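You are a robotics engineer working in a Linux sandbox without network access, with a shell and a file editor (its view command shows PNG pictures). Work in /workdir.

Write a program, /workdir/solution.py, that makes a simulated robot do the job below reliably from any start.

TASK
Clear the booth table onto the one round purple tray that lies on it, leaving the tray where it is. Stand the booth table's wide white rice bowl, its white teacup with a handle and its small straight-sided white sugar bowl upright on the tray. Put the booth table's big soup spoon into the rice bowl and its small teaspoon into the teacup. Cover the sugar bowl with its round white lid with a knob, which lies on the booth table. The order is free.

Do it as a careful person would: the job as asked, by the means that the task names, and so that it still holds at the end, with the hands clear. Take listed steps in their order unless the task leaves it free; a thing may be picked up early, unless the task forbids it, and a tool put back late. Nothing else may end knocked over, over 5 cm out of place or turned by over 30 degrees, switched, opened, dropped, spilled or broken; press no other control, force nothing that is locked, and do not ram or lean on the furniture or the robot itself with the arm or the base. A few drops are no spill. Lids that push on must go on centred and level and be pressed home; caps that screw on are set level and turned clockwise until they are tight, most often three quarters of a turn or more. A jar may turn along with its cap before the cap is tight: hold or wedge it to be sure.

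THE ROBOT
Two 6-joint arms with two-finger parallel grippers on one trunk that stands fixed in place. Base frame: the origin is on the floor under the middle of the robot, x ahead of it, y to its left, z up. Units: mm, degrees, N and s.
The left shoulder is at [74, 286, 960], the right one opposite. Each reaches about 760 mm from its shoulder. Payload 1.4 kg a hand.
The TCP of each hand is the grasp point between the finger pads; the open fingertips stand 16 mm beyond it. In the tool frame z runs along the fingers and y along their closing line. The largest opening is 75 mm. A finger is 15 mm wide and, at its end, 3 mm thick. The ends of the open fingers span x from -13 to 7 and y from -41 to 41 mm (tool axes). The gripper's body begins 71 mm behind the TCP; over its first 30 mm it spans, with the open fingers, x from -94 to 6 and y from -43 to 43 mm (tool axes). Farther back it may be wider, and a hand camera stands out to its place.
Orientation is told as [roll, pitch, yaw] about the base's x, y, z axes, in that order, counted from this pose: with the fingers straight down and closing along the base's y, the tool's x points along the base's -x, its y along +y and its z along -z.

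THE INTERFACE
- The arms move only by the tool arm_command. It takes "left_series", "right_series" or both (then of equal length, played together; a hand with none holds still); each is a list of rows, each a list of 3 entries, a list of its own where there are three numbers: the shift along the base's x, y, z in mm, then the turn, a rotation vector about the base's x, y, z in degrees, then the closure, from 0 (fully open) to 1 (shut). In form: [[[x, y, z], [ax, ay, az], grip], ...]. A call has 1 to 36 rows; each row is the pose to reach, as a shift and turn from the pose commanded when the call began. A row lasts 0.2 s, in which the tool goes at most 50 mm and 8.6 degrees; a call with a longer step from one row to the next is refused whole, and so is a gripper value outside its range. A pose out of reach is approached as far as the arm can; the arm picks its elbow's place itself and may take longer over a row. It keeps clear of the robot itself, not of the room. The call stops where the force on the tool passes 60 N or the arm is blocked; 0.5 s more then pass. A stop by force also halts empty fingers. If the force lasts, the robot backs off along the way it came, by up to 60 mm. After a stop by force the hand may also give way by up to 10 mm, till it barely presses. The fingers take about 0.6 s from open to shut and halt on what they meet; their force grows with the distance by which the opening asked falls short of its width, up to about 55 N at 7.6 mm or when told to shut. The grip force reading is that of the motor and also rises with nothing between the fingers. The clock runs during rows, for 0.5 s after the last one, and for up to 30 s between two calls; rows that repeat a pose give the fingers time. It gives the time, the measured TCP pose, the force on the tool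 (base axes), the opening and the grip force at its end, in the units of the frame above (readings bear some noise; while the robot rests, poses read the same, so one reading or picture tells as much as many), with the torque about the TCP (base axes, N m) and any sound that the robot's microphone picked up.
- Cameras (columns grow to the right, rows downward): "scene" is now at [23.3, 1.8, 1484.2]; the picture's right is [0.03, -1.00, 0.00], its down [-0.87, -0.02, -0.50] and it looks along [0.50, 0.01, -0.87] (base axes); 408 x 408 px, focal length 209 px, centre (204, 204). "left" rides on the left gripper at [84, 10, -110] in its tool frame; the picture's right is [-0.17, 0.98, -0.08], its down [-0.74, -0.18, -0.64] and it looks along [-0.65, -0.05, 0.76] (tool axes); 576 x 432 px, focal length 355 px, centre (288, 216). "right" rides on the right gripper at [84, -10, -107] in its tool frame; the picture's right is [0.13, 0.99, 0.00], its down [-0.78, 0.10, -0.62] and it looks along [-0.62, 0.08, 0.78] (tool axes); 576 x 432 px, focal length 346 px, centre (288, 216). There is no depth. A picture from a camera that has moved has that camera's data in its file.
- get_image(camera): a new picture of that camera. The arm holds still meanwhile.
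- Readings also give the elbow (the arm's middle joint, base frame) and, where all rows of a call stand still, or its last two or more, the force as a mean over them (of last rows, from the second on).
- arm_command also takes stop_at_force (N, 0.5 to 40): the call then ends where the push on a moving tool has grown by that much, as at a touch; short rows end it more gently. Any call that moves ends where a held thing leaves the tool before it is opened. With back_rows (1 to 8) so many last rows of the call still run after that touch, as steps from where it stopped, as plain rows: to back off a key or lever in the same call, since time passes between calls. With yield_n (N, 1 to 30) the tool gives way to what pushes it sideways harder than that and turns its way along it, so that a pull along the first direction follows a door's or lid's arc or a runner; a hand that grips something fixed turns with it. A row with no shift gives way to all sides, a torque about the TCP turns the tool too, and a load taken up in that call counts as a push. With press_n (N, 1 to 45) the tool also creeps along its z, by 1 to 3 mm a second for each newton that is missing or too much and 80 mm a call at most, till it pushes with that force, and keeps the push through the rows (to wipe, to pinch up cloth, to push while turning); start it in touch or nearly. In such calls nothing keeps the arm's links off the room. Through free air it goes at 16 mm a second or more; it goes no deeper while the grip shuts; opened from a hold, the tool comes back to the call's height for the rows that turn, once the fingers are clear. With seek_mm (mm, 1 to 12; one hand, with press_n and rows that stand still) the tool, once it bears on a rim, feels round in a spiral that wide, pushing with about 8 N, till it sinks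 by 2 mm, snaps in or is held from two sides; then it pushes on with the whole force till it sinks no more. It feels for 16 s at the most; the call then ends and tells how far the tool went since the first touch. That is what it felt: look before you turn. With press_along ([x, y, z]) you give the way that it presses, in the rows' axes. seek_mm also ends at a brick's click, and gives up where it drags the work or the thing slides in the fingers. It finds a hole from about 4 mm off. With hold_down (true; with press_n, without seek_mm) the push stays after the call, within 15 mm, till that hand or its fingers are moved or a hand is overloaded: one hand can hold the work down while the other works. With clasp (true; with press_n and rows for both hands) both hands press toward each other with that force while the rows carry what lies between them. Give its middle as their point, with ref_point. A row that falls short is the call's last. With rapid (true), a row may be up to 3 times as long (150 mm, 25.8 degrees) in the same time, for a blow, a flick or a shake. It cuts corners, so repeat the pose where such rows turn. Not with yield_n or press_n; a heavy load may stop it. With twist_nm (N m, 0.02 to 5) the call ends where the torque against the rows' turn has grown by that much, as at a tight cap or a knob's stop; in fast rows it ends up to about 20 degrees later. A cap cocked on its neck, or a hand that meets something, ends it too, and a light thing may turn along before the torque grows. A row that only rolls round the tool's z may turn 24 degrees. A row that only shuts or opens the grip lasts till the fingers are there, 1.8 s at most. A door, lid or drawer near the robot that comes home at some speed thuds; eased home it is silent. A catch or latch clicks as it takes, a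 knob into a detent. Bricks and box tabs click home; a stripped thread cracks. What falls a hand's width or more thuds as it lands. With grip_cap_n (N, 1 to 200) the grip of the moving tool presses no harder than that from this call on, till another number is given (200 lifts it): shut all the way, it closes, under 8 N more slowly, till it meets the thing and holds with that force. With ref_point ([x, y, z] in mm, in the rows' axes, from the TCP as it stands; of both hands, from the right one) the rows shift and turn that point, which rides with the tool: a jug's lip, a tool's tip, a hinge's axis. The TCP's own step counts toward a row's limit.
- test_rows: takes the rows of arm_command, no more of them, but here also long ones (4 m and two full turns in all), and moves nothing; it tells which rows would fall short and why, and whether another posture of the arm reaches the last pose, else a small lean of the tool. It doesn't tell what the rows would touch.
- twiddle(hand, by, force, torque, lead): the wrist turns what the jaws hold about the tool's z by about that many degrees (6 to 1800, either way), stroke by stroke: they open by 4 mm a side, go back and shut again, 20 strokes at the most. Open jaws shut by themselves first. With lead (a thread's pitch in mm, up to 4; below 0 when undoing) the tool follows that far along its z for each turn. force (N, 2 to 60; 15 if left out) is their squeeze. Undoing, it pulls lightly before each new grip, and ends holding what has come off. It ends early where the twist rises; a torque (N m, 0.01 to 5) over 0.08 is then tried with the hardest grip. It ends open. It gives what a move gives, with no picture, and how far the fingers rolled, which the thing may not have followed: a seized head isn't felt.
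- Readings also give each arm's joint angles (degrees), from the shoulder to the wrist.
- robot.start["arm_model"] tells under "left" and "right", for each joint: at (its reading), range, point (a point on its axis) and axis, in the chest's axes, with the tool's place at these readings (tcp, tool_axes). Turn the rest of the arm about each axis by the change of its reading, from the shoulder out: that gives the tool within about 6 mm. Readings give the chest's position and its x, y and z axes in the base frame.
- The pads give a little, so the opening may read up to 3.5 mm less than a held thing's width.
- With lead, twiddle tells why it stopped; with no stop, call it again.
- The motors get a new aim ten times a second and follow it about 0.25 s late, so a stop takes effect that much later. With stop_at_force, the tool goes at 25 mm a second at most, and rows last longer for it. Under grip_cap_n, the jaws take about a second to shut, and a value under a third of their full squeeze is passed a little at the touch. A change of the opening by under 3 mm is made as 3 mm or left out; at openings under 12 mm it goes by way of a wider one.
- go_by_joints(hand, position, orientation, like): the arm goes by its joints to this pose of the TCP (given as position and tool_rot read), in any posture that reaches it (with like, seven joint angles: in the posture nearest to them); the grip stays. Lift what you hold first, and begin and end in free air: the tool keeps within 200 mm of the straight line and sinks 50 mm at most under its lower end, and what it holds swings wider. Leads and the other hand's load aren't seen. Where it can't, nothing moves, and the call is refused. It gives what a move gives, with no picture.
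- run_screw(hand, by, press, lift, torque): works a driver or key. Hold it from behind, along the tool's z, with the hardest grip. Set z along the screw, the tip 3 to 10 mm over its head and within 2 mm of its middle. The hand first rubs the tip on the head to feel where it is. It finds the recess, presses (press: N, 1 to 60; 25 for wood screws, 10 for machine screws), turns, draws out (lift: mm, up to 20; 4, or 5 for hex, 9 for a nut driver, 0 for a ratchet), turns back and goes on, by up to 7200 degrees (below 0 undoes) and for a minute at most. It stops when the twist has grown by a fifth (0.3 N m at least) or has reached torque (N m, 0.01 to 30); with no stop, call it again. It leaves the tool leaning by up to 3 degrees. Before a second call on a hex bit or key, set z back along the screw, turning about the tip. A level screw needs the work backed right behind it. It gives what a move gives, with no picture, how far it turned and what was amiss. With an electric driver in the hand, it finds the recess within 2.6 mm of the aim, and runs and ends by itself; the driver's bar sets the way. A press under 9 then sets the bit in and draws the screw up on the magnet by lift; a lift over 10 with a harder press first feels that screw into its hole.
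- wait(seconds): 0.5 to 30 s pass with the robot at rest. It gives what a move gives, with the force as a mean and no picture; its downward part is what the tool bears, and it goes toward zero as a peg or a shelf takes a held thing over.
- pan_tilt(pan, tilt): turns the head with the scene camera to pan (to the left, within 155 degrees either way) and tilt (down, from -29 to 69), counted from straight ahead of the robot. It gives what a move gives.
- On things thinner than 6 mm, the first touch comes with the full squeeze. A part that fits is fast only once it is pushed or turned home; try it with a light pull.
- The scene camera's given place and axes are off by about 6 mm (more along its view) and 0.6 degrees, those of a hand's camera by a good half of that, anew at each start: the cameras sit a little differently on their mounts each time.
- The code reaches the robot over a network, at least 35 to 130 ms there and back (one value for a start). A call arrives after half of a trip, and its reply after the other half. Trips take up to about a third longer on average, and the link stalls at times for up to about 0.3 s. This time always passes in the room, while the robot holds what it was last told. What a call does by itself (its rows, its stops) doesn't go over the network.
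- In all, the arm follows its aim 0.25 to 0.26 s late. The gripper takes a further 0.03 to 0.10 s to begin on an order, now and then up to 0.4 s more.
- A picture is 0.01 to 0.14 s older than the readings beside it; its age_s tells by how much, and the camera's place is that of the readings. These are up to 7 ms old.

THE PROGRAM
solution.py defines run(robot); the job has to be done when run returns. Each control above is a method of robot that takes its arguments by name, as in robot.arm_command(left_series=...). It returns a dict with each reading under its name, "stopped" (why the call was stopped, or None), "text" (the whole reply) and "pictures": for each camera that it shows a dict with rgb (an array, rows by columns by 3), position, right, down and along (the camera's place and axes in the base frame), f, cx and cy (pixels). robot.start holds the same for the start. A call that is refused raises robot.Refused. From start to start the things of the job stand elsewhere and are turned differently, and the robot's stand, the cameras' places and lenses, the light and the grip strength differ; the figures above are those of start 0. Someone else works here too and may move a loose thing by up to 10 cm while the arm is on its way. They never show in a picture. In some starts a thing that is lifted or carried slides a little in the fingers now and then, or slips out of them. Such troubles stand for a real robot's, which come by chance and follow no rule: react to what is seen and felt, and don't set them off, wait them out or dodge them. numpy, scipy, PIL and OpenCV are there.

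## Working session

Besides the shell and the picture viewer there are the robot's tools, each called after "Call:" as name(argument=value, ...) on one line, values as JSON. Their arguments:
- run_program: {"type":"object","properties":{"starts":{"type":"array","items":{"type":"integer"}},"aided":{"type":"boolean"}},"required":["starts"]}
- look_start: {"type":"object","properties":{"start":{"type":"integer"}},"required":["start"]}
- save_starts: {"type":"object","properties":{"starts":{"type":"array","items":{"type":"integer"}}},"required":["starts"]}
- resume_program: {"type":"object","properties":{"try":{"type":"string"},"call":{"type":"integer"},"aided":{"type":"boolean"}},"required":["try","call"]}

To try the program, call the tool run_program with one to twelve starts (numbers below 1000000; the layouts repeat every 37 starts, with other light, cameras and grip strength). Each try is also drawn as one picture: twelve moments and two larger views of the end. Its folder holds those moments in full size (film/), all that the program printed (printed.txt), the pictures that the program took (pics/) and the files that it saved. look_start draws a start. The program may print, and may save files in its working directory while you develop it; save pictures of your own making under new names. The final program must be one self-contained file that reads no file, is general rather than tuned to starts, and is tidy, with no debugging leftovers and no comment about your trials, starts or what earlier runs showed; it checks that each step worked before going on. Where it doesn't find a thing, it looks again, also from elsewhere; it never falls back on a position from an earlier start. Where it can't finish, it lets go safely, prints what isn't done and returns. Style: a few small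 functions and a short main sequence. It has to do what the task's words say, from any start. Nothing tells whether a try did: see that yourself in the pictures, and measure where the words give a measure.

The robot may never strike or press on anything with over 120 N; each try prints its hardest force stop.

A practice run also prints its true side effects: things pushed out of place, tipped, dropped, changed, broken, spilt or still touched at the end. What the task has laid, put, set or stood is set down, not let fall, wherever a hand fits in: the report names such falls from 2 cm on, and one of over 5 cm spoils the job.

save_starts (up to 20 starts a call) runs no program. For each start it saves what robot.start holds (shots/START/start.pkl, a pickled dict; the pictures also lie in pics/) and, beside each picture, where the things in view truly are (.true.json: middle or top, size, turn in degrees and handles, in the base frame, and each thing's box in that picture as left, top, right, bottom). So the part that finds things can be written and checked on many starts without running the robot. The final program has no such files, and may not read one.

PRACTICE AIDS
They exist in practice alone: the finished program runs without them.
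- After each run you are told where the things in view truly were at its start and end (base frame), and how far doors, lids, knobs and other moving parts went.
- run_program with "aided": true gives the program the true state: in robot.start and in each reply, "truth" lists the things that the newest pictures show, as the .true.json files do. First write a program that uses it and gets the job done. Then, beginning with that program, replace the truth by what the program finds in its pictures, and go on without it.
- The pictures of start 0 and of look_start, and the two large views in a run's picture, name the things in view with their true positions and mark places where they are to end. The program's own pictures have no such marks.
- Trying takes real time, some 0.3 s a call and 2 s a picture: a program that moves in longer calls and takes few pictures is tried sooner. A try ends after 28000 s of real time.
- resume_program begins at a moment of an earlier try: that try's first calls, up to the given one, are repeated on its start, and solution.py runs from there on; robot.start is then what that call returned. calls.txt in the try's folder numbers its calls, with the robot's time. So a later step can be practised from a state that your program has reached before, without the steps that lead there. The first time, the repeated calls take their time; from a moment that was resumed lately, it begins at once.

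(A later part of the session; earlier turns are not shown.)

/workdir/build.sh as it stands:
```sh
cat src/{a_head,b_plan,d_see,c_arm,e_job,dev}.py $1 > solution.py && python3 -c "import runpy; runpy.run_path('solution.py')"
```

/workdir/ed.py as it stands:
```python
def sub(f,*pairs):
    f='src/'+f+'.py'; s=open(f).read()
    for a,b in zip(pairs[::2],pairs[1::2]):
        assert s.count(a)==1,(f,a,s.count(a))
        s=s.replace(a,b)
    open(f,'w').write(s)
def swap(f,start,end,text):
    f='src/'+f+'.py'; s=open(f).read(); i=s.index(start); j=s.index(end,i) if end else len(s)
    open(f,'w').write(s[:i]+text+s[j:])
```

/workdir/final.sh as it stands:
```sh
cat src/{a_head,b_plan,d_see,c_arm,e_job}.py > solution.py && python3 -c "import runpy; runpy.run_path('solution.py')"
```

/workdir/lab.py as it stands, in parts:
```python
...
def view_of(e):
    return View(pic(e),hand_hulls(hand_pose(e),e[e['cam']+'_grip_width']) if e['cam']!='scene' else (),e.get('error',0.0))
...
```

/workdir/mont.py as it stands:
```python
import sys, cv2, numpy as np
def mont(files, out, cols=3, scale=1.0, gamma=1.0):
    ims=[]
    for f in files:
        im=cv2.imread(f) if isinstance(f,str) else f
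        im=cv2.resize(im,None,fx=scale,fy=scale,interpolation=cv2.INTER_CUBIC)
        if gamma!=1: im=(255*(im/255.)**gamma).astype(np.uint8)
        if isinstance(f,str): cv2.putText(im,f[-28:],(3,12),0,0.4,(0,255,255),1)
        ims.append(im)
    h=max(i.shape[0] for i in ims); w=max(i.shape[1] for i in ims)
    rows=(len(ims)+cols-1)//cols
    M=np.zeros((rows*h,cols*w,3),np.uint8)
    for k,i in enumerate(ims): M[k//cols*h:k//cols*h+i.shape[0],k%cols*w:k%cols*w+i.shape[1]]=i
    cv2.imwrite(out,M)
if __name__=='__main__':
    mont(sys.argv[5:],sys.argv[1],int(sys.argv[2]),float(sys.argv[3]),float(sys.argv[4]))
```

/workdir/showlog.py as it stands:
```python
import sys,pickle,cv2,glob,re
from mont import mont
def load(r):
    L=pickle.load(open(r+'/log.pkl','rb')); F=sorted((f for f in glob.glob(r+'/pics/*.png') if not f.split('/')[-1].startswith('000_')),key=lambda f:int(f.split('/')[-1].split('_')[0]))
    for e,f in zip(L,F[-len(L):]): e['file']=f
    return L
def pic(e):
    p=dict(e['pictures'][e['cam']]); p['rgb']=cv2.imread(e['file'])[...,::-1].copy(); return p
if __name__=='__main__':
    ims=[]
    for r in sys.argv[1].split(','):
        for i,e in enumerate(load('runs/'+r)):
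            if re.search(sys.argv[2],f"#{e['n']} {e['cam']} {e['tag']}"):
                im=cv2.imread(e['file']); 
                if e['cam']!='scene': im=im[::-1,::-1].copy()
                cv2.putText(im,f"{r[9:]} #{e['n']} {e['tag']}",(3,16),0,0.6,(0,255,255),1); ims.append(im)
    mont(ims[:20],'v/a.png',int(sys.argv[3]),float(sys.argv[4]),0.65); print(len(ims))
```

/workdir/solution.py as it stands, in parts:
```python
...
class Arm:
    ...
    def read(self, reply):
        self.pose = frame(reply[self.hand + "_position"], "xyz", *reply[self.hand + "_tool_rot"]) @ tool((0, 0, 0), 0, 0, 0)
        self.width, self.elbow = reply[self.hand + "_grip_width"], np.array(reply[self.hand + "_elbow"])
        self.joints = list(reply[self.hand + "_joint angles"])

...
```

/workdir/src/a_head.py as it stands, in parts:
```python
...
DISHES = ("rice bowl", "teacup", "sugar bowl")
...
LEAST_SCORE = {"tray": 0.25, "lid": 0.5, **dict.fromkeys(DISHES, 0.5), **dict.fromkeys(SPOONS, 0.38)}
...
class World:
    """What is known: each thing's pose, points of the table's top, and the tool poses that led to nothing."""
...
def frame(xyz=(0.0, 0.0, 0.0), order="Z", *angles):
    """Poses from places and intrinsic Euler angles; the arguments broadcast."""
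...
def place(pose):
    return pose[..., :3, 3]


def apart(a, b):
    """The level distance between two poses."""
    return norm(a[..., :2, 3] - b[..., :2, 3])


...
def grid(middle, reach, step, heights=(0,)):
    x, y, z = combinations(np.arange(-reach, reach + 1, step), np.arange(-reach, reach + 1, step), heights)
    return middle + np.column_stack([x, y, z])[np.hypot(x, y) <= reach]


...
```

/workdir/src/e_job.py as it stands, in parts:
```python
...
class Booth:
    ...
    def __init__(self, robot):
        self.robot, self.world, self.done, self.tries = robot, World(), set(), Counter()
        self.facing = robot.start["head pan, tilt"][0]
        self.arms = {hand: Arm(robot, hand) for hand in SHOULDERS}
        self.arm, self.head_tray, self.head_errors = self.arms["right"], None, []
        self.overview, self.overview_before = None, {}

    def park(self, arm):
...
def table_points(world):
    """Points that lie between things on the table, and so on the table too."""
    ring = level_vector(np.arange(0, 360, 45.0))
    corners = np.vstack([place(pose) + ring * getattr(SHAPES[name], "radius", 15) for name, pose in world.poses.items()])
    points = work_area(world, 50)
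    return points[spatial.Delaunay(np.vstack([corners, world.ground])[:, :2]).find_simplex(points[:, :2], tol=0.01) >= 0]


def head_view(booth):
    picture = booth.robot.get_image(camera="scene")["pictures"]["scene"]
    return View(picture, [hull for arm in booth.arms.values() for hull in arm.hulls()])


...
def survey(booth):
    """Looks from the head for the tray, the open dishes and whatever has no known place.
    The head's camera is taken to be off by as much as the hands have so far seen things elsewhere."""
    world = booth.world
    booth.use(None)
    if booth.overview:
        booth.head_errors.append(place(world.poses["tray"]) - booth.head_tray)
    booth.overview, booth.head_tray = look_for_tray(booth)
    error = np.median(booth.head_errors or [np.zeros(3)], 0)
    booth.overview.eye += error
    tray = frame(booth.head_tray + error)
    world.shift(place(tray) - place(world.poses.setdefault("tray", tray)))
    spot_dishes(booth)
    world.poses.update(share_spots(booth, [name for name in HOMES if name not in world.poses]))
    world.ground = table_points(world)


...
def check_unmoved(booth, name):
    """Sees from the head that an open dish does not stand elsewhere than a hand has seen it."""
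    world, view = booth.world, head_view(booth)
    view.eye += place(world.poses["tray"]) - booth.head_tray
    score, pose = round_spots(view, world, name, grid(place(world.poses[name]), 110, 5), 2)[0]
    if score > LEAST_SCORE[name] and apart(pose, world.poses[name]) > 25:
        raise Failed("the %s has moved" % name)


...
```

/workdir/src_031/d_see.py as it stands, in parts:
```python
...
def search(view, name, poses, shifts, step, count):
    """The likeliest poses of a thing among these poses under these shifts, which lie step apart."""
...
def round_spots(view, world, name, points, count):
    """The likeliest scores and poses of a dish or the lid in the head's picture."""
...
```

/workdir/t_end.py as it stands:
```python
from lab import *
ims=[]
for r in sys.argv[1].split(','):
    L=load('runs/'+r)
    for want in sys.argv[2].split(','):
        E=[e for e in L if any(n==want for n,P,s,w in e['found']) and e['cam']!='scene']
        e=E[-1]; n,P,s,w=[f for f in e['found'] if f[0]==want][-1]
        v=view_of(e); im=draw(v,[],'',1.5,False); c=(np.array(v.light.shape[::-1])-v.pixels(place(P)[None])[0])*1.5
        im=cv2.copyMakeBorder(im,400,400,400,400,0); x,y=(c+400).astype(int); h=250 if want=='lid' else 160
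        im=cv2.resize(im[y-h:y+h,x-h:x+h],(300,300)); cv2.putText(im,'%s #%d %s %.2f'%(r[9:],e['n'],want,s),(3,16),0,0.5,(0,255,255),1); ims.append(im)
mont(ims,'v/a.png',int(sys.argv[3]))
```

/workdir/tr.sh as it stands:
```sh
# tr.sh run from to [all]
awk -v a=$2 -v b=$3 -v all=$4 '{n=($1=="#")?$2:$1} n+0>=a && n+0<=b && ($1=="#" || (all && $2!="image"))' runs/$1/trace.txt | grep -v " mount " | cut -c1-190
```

```bash
cd /workdir && grep "^#" runs/033_start204/trace.txt | grep -v survey | cut -c1-120 | awk '$2>=150'; python3 t_end.py 033_start205,033_start200,033_start204 teaspoon,lid 6; grep -h "gape" runs/03[23]*/trace.txt | awk '{printf "%s ",$5}'
```

```text
# 151    touch True [ 1.8 -0.4  0.7]
#   152 gripped 6.8 teaspoon 0.00 [654.9 267.5 776.8] yaw -170 tilt [-0.2 -0.7] 
# 164    touch True [ 1.1 -0.1 -6.6]
#   172 observe teaspoon 0.52 [557.2 260.6 767. ] yaw 90 tilt [-0.6  0. ] 
# 172 MOVE teaspoon left 0.3  [-89.9   0.   10. ] [-30.   0.  62.]
#   174 observe teacup 0.75 [681.5  31.2 810.8] yaw -3 tilt [-4.2 -3.4] 
#   176 observe teaspoon 0.44 [554.9 250.1 764.8] yaw 90 tilt [1.3 0. ] 
#   178 observe teaspoon 0.40 [554.8 257.9 767.8] yaw 90 tilt [ 0.7 -0. ] 
# 185    touch True [ 1.1  0.1 -1.2]
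#   186 gripped 6.5 teaspoon 0.00 [562.3 255.7 763.1] yaw 90 tilt [-0.1 -1.9] 
#   188 unmoved 27 teacup 0.70 [677.8  60.6 810.7] yaw 0 tilt [0. 0.] 
# 188 Failed: the teacup has moved
# 197    touch True [0.4 0.  0.2]
#   208 observe teaspoon 0.52 [567.4 260.2 769.7] yaw 89 tilt [ 0.7 -0. ] 
# 208 MOVE teaspoon left 3.1  [89.1  0.  10. ] [ 98.2 -25.8 -51.1]
#   210 observe teacup 0.80 [678.1  40.4 815.9] yaw -3 tilt [-3.2 -5.1] 
#   212 observe teaspoon 0.53 [567.2 256.1 774.7] yaw 89 tilt [-1.4  0. ] 
#   214 observe teaspoon 0.36 [568.1 240.9 768. ] yaw 89 tilt [ 1.3 -0. ] 
# 223    touch True [ 1.  -0.1 -7.3]
# 225 Failed: the left arm stopped: stopped in row 3 (left hand): the held thing left the tool; the commanded pose is no
#   233 observe teaspoon 0.40 [593.4 261.4 764.2] yaw 82 tilt [-0.1  0. ] 
# 233 MOVE teaspoon left 3.7  [-118.2    0.     0. ] [-50.5  17.9  55.9]
#   235 observe teacup 0.77 [682.7  28.9 809.2] yaw -3 tilt [-4.3 -3.5] 
#   237 observe teaspoon 0.40 [588.  238.3 770.5] yaw 81 tilt [ 0. -0.] 
#   239 observe teaspoon 0.37 [593.9 248.3 763.6] yaw 80 tilt [ 0.6 -0.1] 
# 247    touch True [ 0.7 -0.  -4.6]
#   248 gripped 1.6 teaspoon 0.00 [607.1 245.8 764.9] yaw 61 tilt [-0.1 -0.8] 
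#   250 unmoved 30 teacup 0.70 [678.5  60.8 809. ] yaw 0 tilt [0. 0.] 
# 250 Failed: the teacup has moved
# 259    touch True [ 0.7  0.2 -0.2]
#   270 observe teaspoon 0.52 [589.2 264.4 771.5] yaw 84 tilt [ 0.2 -0. ] 
# 270 MOVE teaspoon left 5.1  [-96.2  15.   10. ] [-30.   0.  62.]
#   272 observe teacup 0.74 [682.3  31.3 810.8] yaw -3 tilt [-4.4 -3.4] 
#   274 observe teaspoon 0.47 [588.5 252.6 776.7] yaw 83 tilt [-0.1  0. ] 
#   276 observe teaspoon 0.42 [579.9 261.3 768.5] yaw 89 tilt [ 0.3 -0. ] 
# 285    touch True [-0.3  0.8 -7.8]
# 291    touch True [1.9 0.2 4. ]
#   296 gripped 6.2 teaspoon 0.00 [579.  260.6 766.2] yaw 83 tilt [ -1.5 -14.7] 
#   298 unmoved 28 teacup 0.72 [681.4  61.1 810.7] yaw 0 tilt [0. 0.] 
# 298 Failed: the teacup has moved
# 307    touch True [ 1.6 -1.1  0.3]
#   318 observe teaspoon 0.44 [578.9 269.2 771.1] yaw 85 tilt [ 0.5 -0.1] 
# 318 MOVE teaspoon left 4.9  [85.  0. 10.] [ 98.2 -25.8 -51.1]
#   320 observe teacup 0.81 [678.5  39.1 815.6] yaw -3 tilt [-3.6 -4.7] 
#   322 observe teaspoon 0.45 [583.3 266.3 772.6] yaw 84 tilt [-0.1  0. ] 
#   324 observe teaspoon 0.31 [584.4 249.9 763.9] yaw 85 tilt [ 0.3 -0. ] 
# 332    touch True [ 1.1 -0.1 -3.2]
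#   333 gripped 6.9 teaspoon 0.00 [592.7 253.  768.9] yaw 85 tilt [-0.3 -2.1] 
#   335 unmoved 4 teacup 0.71 [672.6  40.6 815.5] yaw 0 tilt [0. 0.] 
#   337 unmoved 2 teacup 0.66 [673.8  40.7 815.5] yaw 0 tilt [0. 0.] 
# 350    touch True [ 0.7 -0.6 -9.4]
#   356 observe teacup 0.82 [681.3  28.4 807. ] yaw -3 tilt [-4.8 -2.6] 
#   356 observe teaspoon 0.59 [673.2  -0.4 829.7] yaw 66 tilt [-41.4  21.2] 
#   361 observe soup spoon 0.53 [296.5 156.5 776.1] yaw -128 tilt [ 0.3 -0.2] 
# 361 MOVE soup spoon left 6.1 RELAY [-128.1    0.     0. ] [-30.   0.   0.]
#   363 observe soup spoon 0.60 [300.4 157.9 768.1] yaw -128 tilt [ 0.3 -0.2] 
#   365 observe soup spoon 0.46 [303.8 169.9 762.4] yaw -128 tilt [-2.4  1.9] 
# 374    touch True [-1.   0.1 -7.4]
#   375 gripped 9.2 soup spoon 0.00 [311.9 164.1 760.4] yaw -128 tilt [-1.3 -1.9] 
# 386    touch True [-0.4  0.2 -4. ]
#   394 observe soup spoon 0.64 [355.5  94.6 760.4] yaw -30 tilt [-1.5 -2.6] 
# 394 MOVE soup spoon right 2.6  [149.8   0.   10. ] [-45.2  35.4  54.7]
#   397 observe rice bowl 0.77 [ 752.1 -169.9  799.3] yaw -0 tilt [ 1.6 -3.3] 
#   399 observe soup spoon 0.64 [358.8 139.5 772.5] yaw -32 tilt [0.3 0.5] 
# 399 Failed: the soup spoon has moved
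#   407 observe soup spoon 0.60 [363.9 139.1 772.8] yaw -32 tilt [-0.3 -0.4] 
# 407 MOVE soup spoon right 5.1  [148. -15.  10.] [-45.2  35.4  54.7]
#   409 observe rice bowl 0.76 [ 752.3 -173.4  799.2] yaw -0 tilt [ 1.5 -3.3] 
#   412 observe soup spoon 0.65 [356.5 140.6 768.7] yaw -32 tilt [0.6 1. ] 
#   414 observe soup spoon 0.53 [356.6 137.  765.9] yaw -32 tilt [1.4 2.2] 
# 420    touch True [1.4 0.6 5.4]
#   425 gripped 8.8 soup spoon 0.00 [358.5 135.4 772. ] yaw -32 tilt [12.7 -8.6] 
#   427 unmoved 5 rice bowl 0.58 [ 746.2 -173.1  799.1] yaw 0 tilt [0. 0.] 
#   430 unmoved 2 rice bowl 0.48 [ 748.4 -173.5  799.1] yaw 0 tilt [0. 0.] 
# 437    touch True [ 4.2  0.4 16.3]
#   442 observe rice bowl 0.83 [ 750.5 -171.5  800.2] yaw -0 tilt [ 1.5 -1.6] 
#   442 observe soup spoon 0.54 [ 776.5 -213.5  816.4] yaw 115 tilt [-23.2 -12.6] 
#   447 observe lid 0.71 [648.9 -59.  847.4] yaw 0 tilt [0.1 0.1] 
#   449 observe rice bowl 0.76 [ 748.1 -174.1  798.8] yaw -0 tilt [ 2.1 -1.8] 
#   449 observe soup spoon 0.53 [ 776.6 -216.2  813.1] yaw 118 tilt [-21.8  -8.3] 
#   451 observe teacup 0.81 [674.7  60.7 803.3] yaw -3 tilt [3.1 0.1] 
#   451 observe teaspoon 0.19 [660.5  55.1 824.2] yaw 22 tilt [-18.   34.2] 
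# 451 Failed: the teaspoon is not where it should be
#   459 observe teacup 0.84 [679.1  28.5 808.1] yaw -3 tilt [-4.6 -2.8] 
#   459 observe teaspoon 0.53 [668.5  -2.4 834.2] yaw 70 tilt [-37.4  16. ] 
#   461 observe lid 0.69 [646.7 -89.4 861.1] yaw -0 tilt [-4.8  0.6] 
#   464 observe rice bowl 0.79 [ 747.6 -170.3  799.7] yaw -0 tilt [ 2.2 -2.3] 
#   464 observe soup spoon 0.54 [ 773.3 -212.5  817.7] yaw 116 tilt [-24.  -10.5] 
#   467 observe teacup 0.75 [679.4  56.5 805.2] yaw -3 tilt [ 1.5 -1.3] 
#   467 observe teaspoon 0.39 [671.6  26.5 823.3] yaw 71 tilt [-37.9  12.7] 
1.3 0.8 1.9 2.3 2.8 3.0 1.8 -0.0 2.8 -0.1 1.4 0.7 0.4 1.7 1.8 13.0 -0.4 2.3 1.7 1.5 2.7 10.7 1.2 1.6 2.4 2.8 
```

View /workdir/v/a.png

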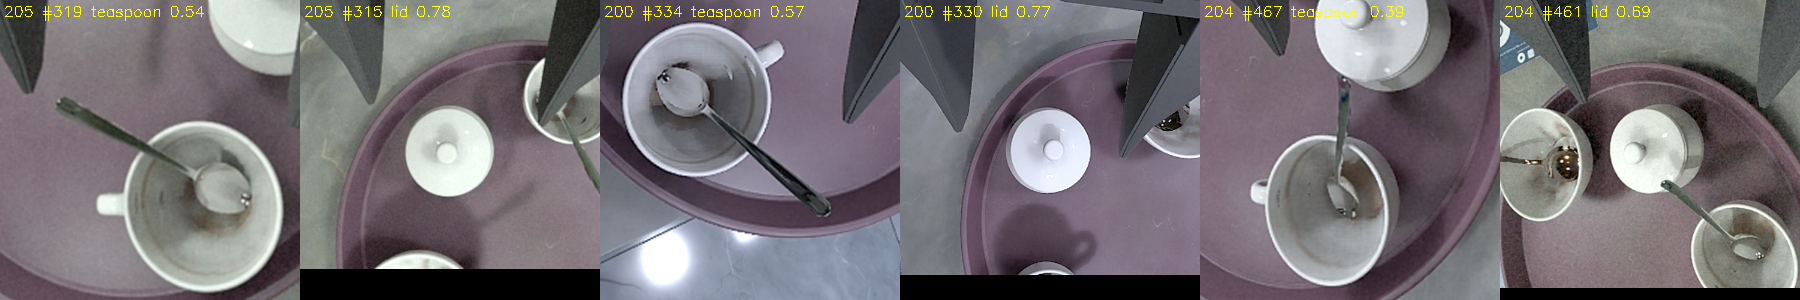

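```bash
cd /workdir && bash tr.sh 033_start204 425 441 1; python3 - <<'E'
import re,glob,numpy as np
for n in ('teacup','rice bowl'):
    R=[]
    for f in sorted(glob.glob('runs/03*/trace.txt')):
        cur=0
        for l in open(f):
            if 'unmoved' in l and n in l: cur+=1
            if 'Failed' in l: cur=0
            m=re.search(r'touch (True|False) \[(.*?)\]',l)
            if m:
                if cur>=2: R.append((float(m[2].split()[2]),m[1][0],f[5:17]))
                cur=0
    R.sort(); print(n,' '.join('%.0f%s'%r[:2] for r in R)); print(R[-6:])
E
```

```text
425 920.0 r 3 [0. 0. 0.] [325.8, 153.6, 778.7] [-15.5, -9.1, 150.6] F [-1.0, -0.9, 6.7] w 8.8 55.2 
#   425 gripped 8.8 soup spoon 0.00 [358.5 135.4 772. ] yaw -32 tilt [12.7 -8.6] 
426 922.2 r 8 [ 4.9  8.  50.1] [326.3, 155.7, 797.0] [-15.8, -9.0, 151.0] F [-0.5, 1.1, -1.7] w 8.8 56.0 
#   427 unmoved 5 rice bowl 0.58 [ 746.2 -173.1  799.1] yaw 0 tilt [0. 0.] 
428 930.8 r 36 [ 305.5 -240.6  150. ] [633.4, -82.1, 958.0] [25.3, -37.8, -2.9] F [-10.2, -2.1, -3.2] w 8.8 55.8 
429 934.6 r 16 [ 130.4 -165.8  -31.7] [763.1, -247.5, 924.0] [49.1, -41.6, -82.4] F [4.8, 1.0, 1.1] w 8.8 56.0 
#   430 unmoved 2 rice bowl 0.48 [ 748.4 -173.5  799.1] yaw 0 tilt [0. 0.] 
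431 936.6 r 4 [ 1.9  1.9 -1.9] [765.0, -248.1, 907.2] [49.9, -41.6, -83.7] F [-7.6, -0.8, -1.6] w 8.8 55.6 
432 937.9 r 3 [-0. -0. -0.] [764.9, -248.0, 907.5] [50.0, -41.6, -83.7] F [-2.0, -1.0, -2.0] w 8.8 55.7 
433 939.1 r 3 [0. 0. 0.] [765.2, -248.1, 907.5] [50.0, -41.6, -83.8] F [6.5, 1.2, -0.5] w 8.8 55.8 
434 940.8 r 5 [  0.3  -0.  -25.1] [765.4, -247.7, 889.4] [50.3, -41.6, -83.9] F [-0.7, 0.0, -0.3] w 8.8 56.0 
435 942.2 r 4 [  0.2   0.  -14. ] [765.9, -248.5, 878.0] [50.9, -41.6, -84.3] F [9.7, 0.7, 0.5] w 8.8 56.7 
436 943.5 r 3 [ 0.1  0.1 -3.9] [766.4, -247.7, 878.0] [51.2, -41.6, -84.5] F [-1.0, -0.4, 1.2] w 8.8 56.1 
437 944.7 r 3 [ 0.1  0.  -4. ] [767.2, -247.8, 878.1] [51.6, -41.6, -84.8] F [3.9, -0.4, 0.8] w 8.8 55.6 
# 437    touch True [ 4.2  0.4 16.3]
438 946.0 r 3 [ 1.8 -1.6 -4.8] [769.0, -249.4, 874.3] [50.9, -41.5, -84.1] F [-17.6, -2.4, 0.5] w 8.8 56.3 
439 947.4 r 3 [0. 0. 0.] [770.8, -248.1, 876.4] [51.3, -41.5, -84.3] F [-8.7, -2.0, 0.2] w 24.8 0.0 
440 949.5 r 7 [-28.   15.   27.2] [741.0, -236.1, 885.7] [50.5, -41.3, -83.8] F [11.0, 0.6, -1.9] w 24.8 0.0 
441 956.7 r 32 [-50.   18.6  71.1] [690.5, -214.4, 974.9] [-34.2, 26.3, 103.5] F [-10.0, -1.1, -1.2] w 74.9 0.1 
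teacup -18F -16F -16F -14F -14F -14F -14T -14T -13T -13T -13F -13T -12F -12F -12F -12T -12F -12F -12T -12T -12T -12T -11T -11F -10T -10F -10T -9T -9F -9T -9T -9T -9T -9T -9T -8T -8T -8T -7T -7T -6T -6T -5T -2T -2T
[(-6.6, 'T', '031_start170'), (-5.9, 'T', '032_start193'), (-5.6, 'T', '031_start167'), (-5.3, 'T', '031_start172'), (-2.4, 'T', '031_start168'), (-2.0, 'T', '033_start205')]
rice bowl -17F -14F -14F -14T -13F -13T -12T -12T -11F -11F -11T -11T -11T -10F -9F -9T -8T -8T -8T -8T -8T -7T -7T -7T -7T -7T -6T -6T -4T -3T -3T -3T -3T -2T -2T -1T -1T 0T 2T 4T 16T
[(-1.2, 'T', '030_start153'), (-1.1, 'T', '031_start164'), (0.5, 'T', '033_start199'), (1.9, 'T', '033_start206'), (4.4, 'T', '031_start185'), (16.3, 'T', '033_start204')]
```

```bash
cd /workdir && cat > t_unm.py <<'E'
from lab import *
out=[]
for r in sorted(glob.glob('runs/03[0123]_*')):
    E=load(r); ov=None
    for e in E:
        if e['cam']!='scene': continue
        u=[f for f in e['found'] if f[3].startswith('unmoved')]
        if not u: ov=e; continue
        n,P,s,w=u[0]; W=World({'tray':frame((5000,0,P[2,3]-4))})
        for f in ov['found']:
            if f[0] in DISHES and f[0]!=n: W.poses[f[0]]=f[1]
        pts=grid(place(P),110,5)
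        (s0,a),(s1,b)=(round_spots(view_of(x),W,n,pts,2)[0] for x in (ov,e))
        out.append((apart(a,b),s0,s1))
        if apart(a,b)>6 and s1>0.42: print(r,e['n'],n,w,'%.1f %.2f %.2f'%out[-1])
A=np.array(out); print(len(A),np.percentile(A,[0,5,50,95],axis=0))
E
time python3 t_unm.py
```

```text
runs/030_start153 335 rice bowl unmoved 92 7.8 0.68 0.56
runs/030_start155 464 rice bowl unmoved 59 60.3 0.66 0.46
199 [[ 0.   0.2  0.2]
 [ 0.   0.3  0.3]
 [ 0.3  0.6  0.5]
 [83.3  0.8  0.7]]
real	2m18.356s
user	1m58.880s
sys	0m18.107s
```

```bash
cd /workdir && bash tr.sh 030_start153 300 360 | cut -c1-150; echo; bash tr.sh 030_start155 445 485 | cut -c1-150
```

```text
#   301 observe soup spoon 0.45 [615.8  20.3 761.2] yaw -135 tilt [ 0.1 -0.1] ([609.0, 11.0, 802.0], -134.0, 31, [748.0, 857.0])
# 301 Failed: no hand can move the soup spoon
#   309 observe rice bowl 0.81 [575.5 -19.8 787.7] yaw -0 tilt [ 0.7 -0. ] ([573.0, -23.0, 779.0], -43.0, 0, [749.0, 809.0])
#   311 observe soup spoon 0.49 [624.9  15.8 771.6] yaw -141 tilt [ 0.6 -0.7] ([609.0, 11.0, 802.0], -134.0, 31, [748.0, 857.0])
# 311 MOVE soup spoon left 36.6  [ 58.6 -28.   10. ] [-81.3  12.2  45.9]
#   314 observe rice bowl 0.76 [573.4 -19.3 780. ] yaw 0 tilt [0.2 0.4] ([573.0, -23.0, 779.0], -43.0, 0, [749.0, 809.0])
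#   316 observe soup spoon 0.47 [637.6   9.4 751.3] yaw -142 tilt [ 0.8 -1. ] ([609.0, 11.0, 802.0], -134.0, 31, [748.0, 857.0])
#   318 observe soup spoon 0.46 [628.5   7.3 756.5] yaw -139 tilt [-0.  0.] ([610.0, 9.0, 802.0], -136.0, 31, [748.0, 857.0])
# 323    touch True [-3.8  1.8 15.7]
# 328    touch True [-3.6  0.5  7.9]
#   333 gripped 2.5 soup spoon 0.00 [634.   -1.4 759.6] yaw -122 tilt [-15.3 -24.8] ([602.0, 5.0, 806.0], -116.0, 18, [770.0, 843.0])
#   335 unmoved 92 rice bowl 0.17 [482.3 -34.  780. ] yaw 0 tilt [0. 0.] ([573.0, -30.0, 779.0], -43.0, 0, [749.0, 809.0])
#   337 unmoved 111 rice bowl 0.22 [629.7  76.9 780. ] yaw 0 tilt [0. 0.] ([569.0, -32.0, 779.0], -41.0, 0, [749.0, 809.0])
# 348    touch True [ 3.4 -2.6 -1.2]
#   353 observe rice bowl 0.81 [569.5  -8.1 792.4] yaw -0 tilt [-0.3  2.2] ([570.0, -10.0, 779.0], -43.0, 0, [749.0, 809.0])
#   353 observe soup spoon 0.54 [581.3 -55.8 811.7] yaw 100 tilt [-28.2  -2. ] ([579.0, -57.0, 802.0], 98.0, 31, [748.0, 856.0])

#   446 observe soup spoon 0.37 [521.7  -3.1 756.3] yaw 53 tilt [ 0.1 -0.1] ([516.0, -2.0, 766.0], 59.0, 17, [749.0, 782.0])
#   448 observe soup spoon 0.37 [537.6   7.4 752.2] yaw 60 tilt [ 0.8 -0.5] ([516.0, -2.0, 766.0], 59.0, 17, [749.0, 782.0])
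# 454    touch True [-7.8 -0.5 17.3]
# 461    touch True [ 1.5  0.7 -0.9]
#   462 gripped 1.6 soup spoon 0.00 [524.8 -20.3 777.3] yaw 34 tilt [ 0.6 -0.8] ([526.0, -13.0, 772.0], 42.0, 89, [739.0, 804.0])
#   464 unmoved 59 rice bowl 0.59 [656.9 -43.9 785.4] yaw 0 tilt [0. 0.] ([658.0, -41.0, 790.0], 74.0, 0, [760.0, 820.0])
# 464 Failed: the rice bowl has moved
# 474    touch True [ 3.  -1.   2.1]
#   483 survey sugar bowl 0.00 [ 571.5 -145.6  810.7] yaw 0 tilt [0. 0.] ([585.0, -155.0, 793.0], -3.0, 0, [760.0, 825.0])
#   483 survey rice bowl 0.00 [647.3 -29.7 808.2] yaw 0 tilt [0. 0.] ([658.0, -41.0, 790.0], 74.0, 0, [760.0, 820.0])
#   485 observe rice bowl 0.80 [653.4 -30.1 790.1] yaw 30 tilt [2.8 1.1] ([658.0, -41.0, 790.0], 74.0, 0, [760.0, 820.0])
```

```bash
cd /workdir && cat > e40.py <<'E'
from ed import *
sub('e_job','''    """Sees from the head that an open dish does not stand elsewhere than a hand has seen it."""
    world, view = booth.world, head_view(booth)
    view.eye += place(world.poses["tray"]) - booth.head_tray
    score, pose = round_spots(view, world, name, grid(place(world.poses[name]), 110, 5), 2)[0]
    if score > LEAST_SCORE[name] and apart(pose, world.poses[name]) > 25:
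''','''    """Sees from the head that an open dish does not stand elsewhere than at the last survey."""
    view, stood = head_view(booth), booth.surveyed.poses.get(name, booth.world.poses[name])
    view.eye = booth.overview.eye
    score, pose = round_spots(view, booth.surveyed, name, grid(place(stood), 110, 5), 2)[0]
    if score > LEAST_SCORE[name] and apart(pose, stood) > 18:
''',
'''        self.overview, self.overview_before = None, {}
''','''        self.overview, self.surveyed, self.overview_before = None, World(), {}
''',
'''    world.ground = table_points(world)
''','''    world.ground, booth.surveyed = table_points(world), World(dict(world.poses))
''')
E
python3 e40.py && bash build.sh && grep "^#" runs/033_start208/trace.txt | grep -v survey | cut -c1-130 | awk '$2>=150' | head -50; grep -B14 -A1 "gape 1[03]" runs/033_start20[05]/trace.txt | grep "#" | cut -c1-150
```

```text
# 153    touch True [ 0.3  0.7 10.6]
# 160    touch True [-1.  -0.5 -1.5]
#   161 gripped 6.6 teaspoon 0.00 [282.7  94.6 767.4] yaw 173 tilt [ 0.2 -0. ] 
# 163 Failed: the right arm stopped: stopped in row 7 (right hand): the held thing left the tool; the commanded pose is now the me
#   171 observe teaspoon 0.47 [277.5  85.2 758.5] yaw 175 tilt [0.2 1.3] 
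# 171 MOVE teaspoon right 2.5  [-4.9  0.   0. ] [ 50.5 -17.9  55.9]
#   173 observe teacup 0.75 [ 716.6 -220.4  778.4] yaw 75 tilt [0.7 3.3] 
#   175 observe teaspoon 0.43 [277.6  93.8 754.6] yaw 174 tilt [0.1 1.2] 
#   177 observe teaspoon 0.51 [288.4  89.8 762.6] yaw 175 tilt [0.2 1.7] 
# 181    touch True [-0.2  0.6 13.4]
#   182 gripped 1.6 teaspoon 0.00 [287.1  83.  767.5] yaw 175 tilt [-1.6  0.3] 
#   184 unmoved 5 teacup 0.69 [ 713.8 -219.6  778.3] yaw 0 tilt [0. 0.] 
#   186 unmoved 5 teacup 0.53 [ 713.6 -218.4  778.3] yaw 0 tilt [0. 0.] 
# 198    touch False [ 3.7 -0.6 -8.9]
#   203 observe teacup 0.79 [ 708.5 -221.9  782. ] yaw 75 tilt [2.1 3.4] 
#   203 observe teaspoon 0.45 [ 729.  -183.   805.5] yaw -112 tilt [ 36.5 -30.2] 
#   208 observe soup spoon 0.53 [540.9 170.7 752.2] yaw -11 tilt [0.1 0.4] 
# 208 MOVE soup spoon left 2.2  [-10.6   0.   10. ] [-134.8   35.4  -34.7]
#   211 observe rice bowl 0.78 [689.   -3.5 800.1] yaw -0 tilt [-2.2  0.2] 
#   213 observe soup spoon 0.51 [533.6 185.5 768.7] yaw -7 tilt [-0.3 -1.4] 
#   215 observe soup spoon 0.47 [531.4 185.5 769.5] yaw -7 tilt [-0.2 -1.4] 
# 219    touch True [ 6.4 -1.3 11.9]
# 223    touch True [ 6.4 -1.4 11.6]
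#   224 gripped 0.0 soup spoon 0.00 [528.  185.9 792.4] yaw -8 tilt [-0.2 -0.4] 
# 224 Failed: the fingers missed the soup spoon
#   232 observe soup spoon 0.60 [535.5 184.2 773.2] yaw -8 tilt [-0.  -0.2] 
# 232 MOVE soup spoon left 3.8  [-7.6  0.  38. ] [ 59.8 -35.4  -6.7]
#   234 observe rice bowl 0.73 [686.2  -4.5 804.7] yaw -0 tilt [-2.   0.6] 
#   236 observe soup spoon 0.56 [531.3 183.1 770.4] yaw -8 tilt [0.  0.2] 
#   238 observe soup spoon 0.49 [537.2 187.  759.3] yaw -8 tilt [0.4 2.8] 
# 244    touch True [ 4.  -0.8  3.7]
#   245 gripped 9.4 soup spoon 0.00 [525.7 182.2 774.3] yaw -9 tilt [-1.  -0.5] 
#   247 unmoved 4 rice bowl 0.68 [682.1  -3.5 804.7] yaw 0 tilt [0. 0.] 
#   249 unmoved 2 rice bowl 0.32 [684.9  -3.7 804.7] yaw 0 tilt [0. 0.] 
# 263    touch False [  3.8  -3.8 -11.1]
#   268 observe rice bowl 0.80 [692.   -1.8 801.4] yaw 0 tilt [-2.6 -0.2] 
#   268 observe soup spoon 0.58 [656.9 -34.6 819. ] yaw 37 tilt [-15.2  24.8] 
#   273 observe lid 0.74 [ 630.2 -147.6  837.2] yaw -0 tilt [-1.2  0.5] 
#   275 observe rice bowl 0.77 [687.7 -12.6 779.3] yaw -0 tilt [-0.  3.] 
#   275 observe soup spoon 0.46 [651.6 -40.6 798.8] yaw 35 tilt [-14.9  27.9] 
#   278 observe teacup 0.78 [ 709.1 -220.8  785. ] yaw 75 tilt [2.2 3.4] 
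#   278 observe teaspoon 0.47 [ 730.6 -180.8  808.8] yaw -112 tilt [ 35.8 -30.3] 
runs/033_start200/trace.txt-#   143 seated lid 0.75 [ 453.6 -655.7  842.7] yaw 1 tilt [-11.1  -7. ] 
runs/033_start200/trace.txt:# 143 lid gape 13.0 [ 3.6 -6.9  6. ]
runs/033_start200/trace.txt-# 143 Failed: the lid does not lie in the sugar bowl's rim
runs/033_start205/trace.txt-#   188 seated lid 0.75 [ 423.4 -634.4  830.2] yaw 0 tilt [3.3 1.1] 
runs/033_start205/trace.txt:# 188 lid gape 10.7 [ 2.2 -7.9 10.2]
runs/033_start205/trace.txt-# 188 Failed: the lid does not lie in the sugar bowl's rim
```

```bash
cd /workdir && cp -r src src_034 && bash final.sh && python3 - <<'E'
import ast,re
s=open('solution.py').read(); t=ast.parse(s)
names=[n.name for n in ast.walk(t) if isinstance(n,(ast.FunctionDef,ast.ClassDef))]+[x.id for n in t.body if isinstance(n,ast.Assign) for g in n.targets for x in ast.walk(g) if isinstance(x,ast.Name)]
print('unused',[n for n in names if len(re.findall(r'\b'+n+r'\b',s))<2])
print('longest',sorted([(n.end_lineno-n.lineno+1,n.name) for n in ast.walk(t) if isinstance(n,ast.FunctionDef)])[-6:])
print('lines',s.count('\n'),'max width',max(map(len,s.split('\n'))), [l for l in s.split('\n') if re.search(r'print|open\(|pickle|truth|start\b.*\d',l)])
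for f in ast.walk(t):
    if isinstance(f,ast.FunctionDef):
        st={x.id for x in ast.walk(f) if isinstance(x,ast.Name) and isinstance(x.ctx,ast.Store)}|{a.arg for a in f.args.args}
        ld={x.id for x in ast.walk(f) if isinstance(x,ast.Name) and isinstance(x.ctx,ast.Load)}
        if st-ld-{'_','self'}: print(f.name,st-ld)
E
```

```text
unused ['run']
longest [(16, 'carry_out'), (17, 'fit'), (21, 'inspect'), (21, 'put_on'), (22, 'plan_move'), (23, 'reach_spoon')]
lines 1502 max width 145 ['    heights = np.arange(min(start[2, 3], end[2, 3], 1100), 1101.0, 10.0)', '    stray = {bend: world.beyond_table(arc(hand, start, end, 0, bend)[26:54]).max() for bend in range(-120, 121, 40)}', '    outline = [curve(np.linspace(start, end, count)[1:-1][::-side] * (1, side, 1), 0, 1)', '               for side in (-1, 1) for start, end, count in zip(corners, corners[1:], (10, 5, 5, 8))]', 'def is_open(view, bowl):', '        self.facing = robot.start["head pan, tilt"][0]', '        if is_open(view, world.poses["sugar bowl"]):', '            print("A step failed: %s." % trouble)', '            print("Not done: the %s is not %s the %s." % (name, "in" if name in SPOONS else "on", HOMES.get(name, "tray")))']
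```

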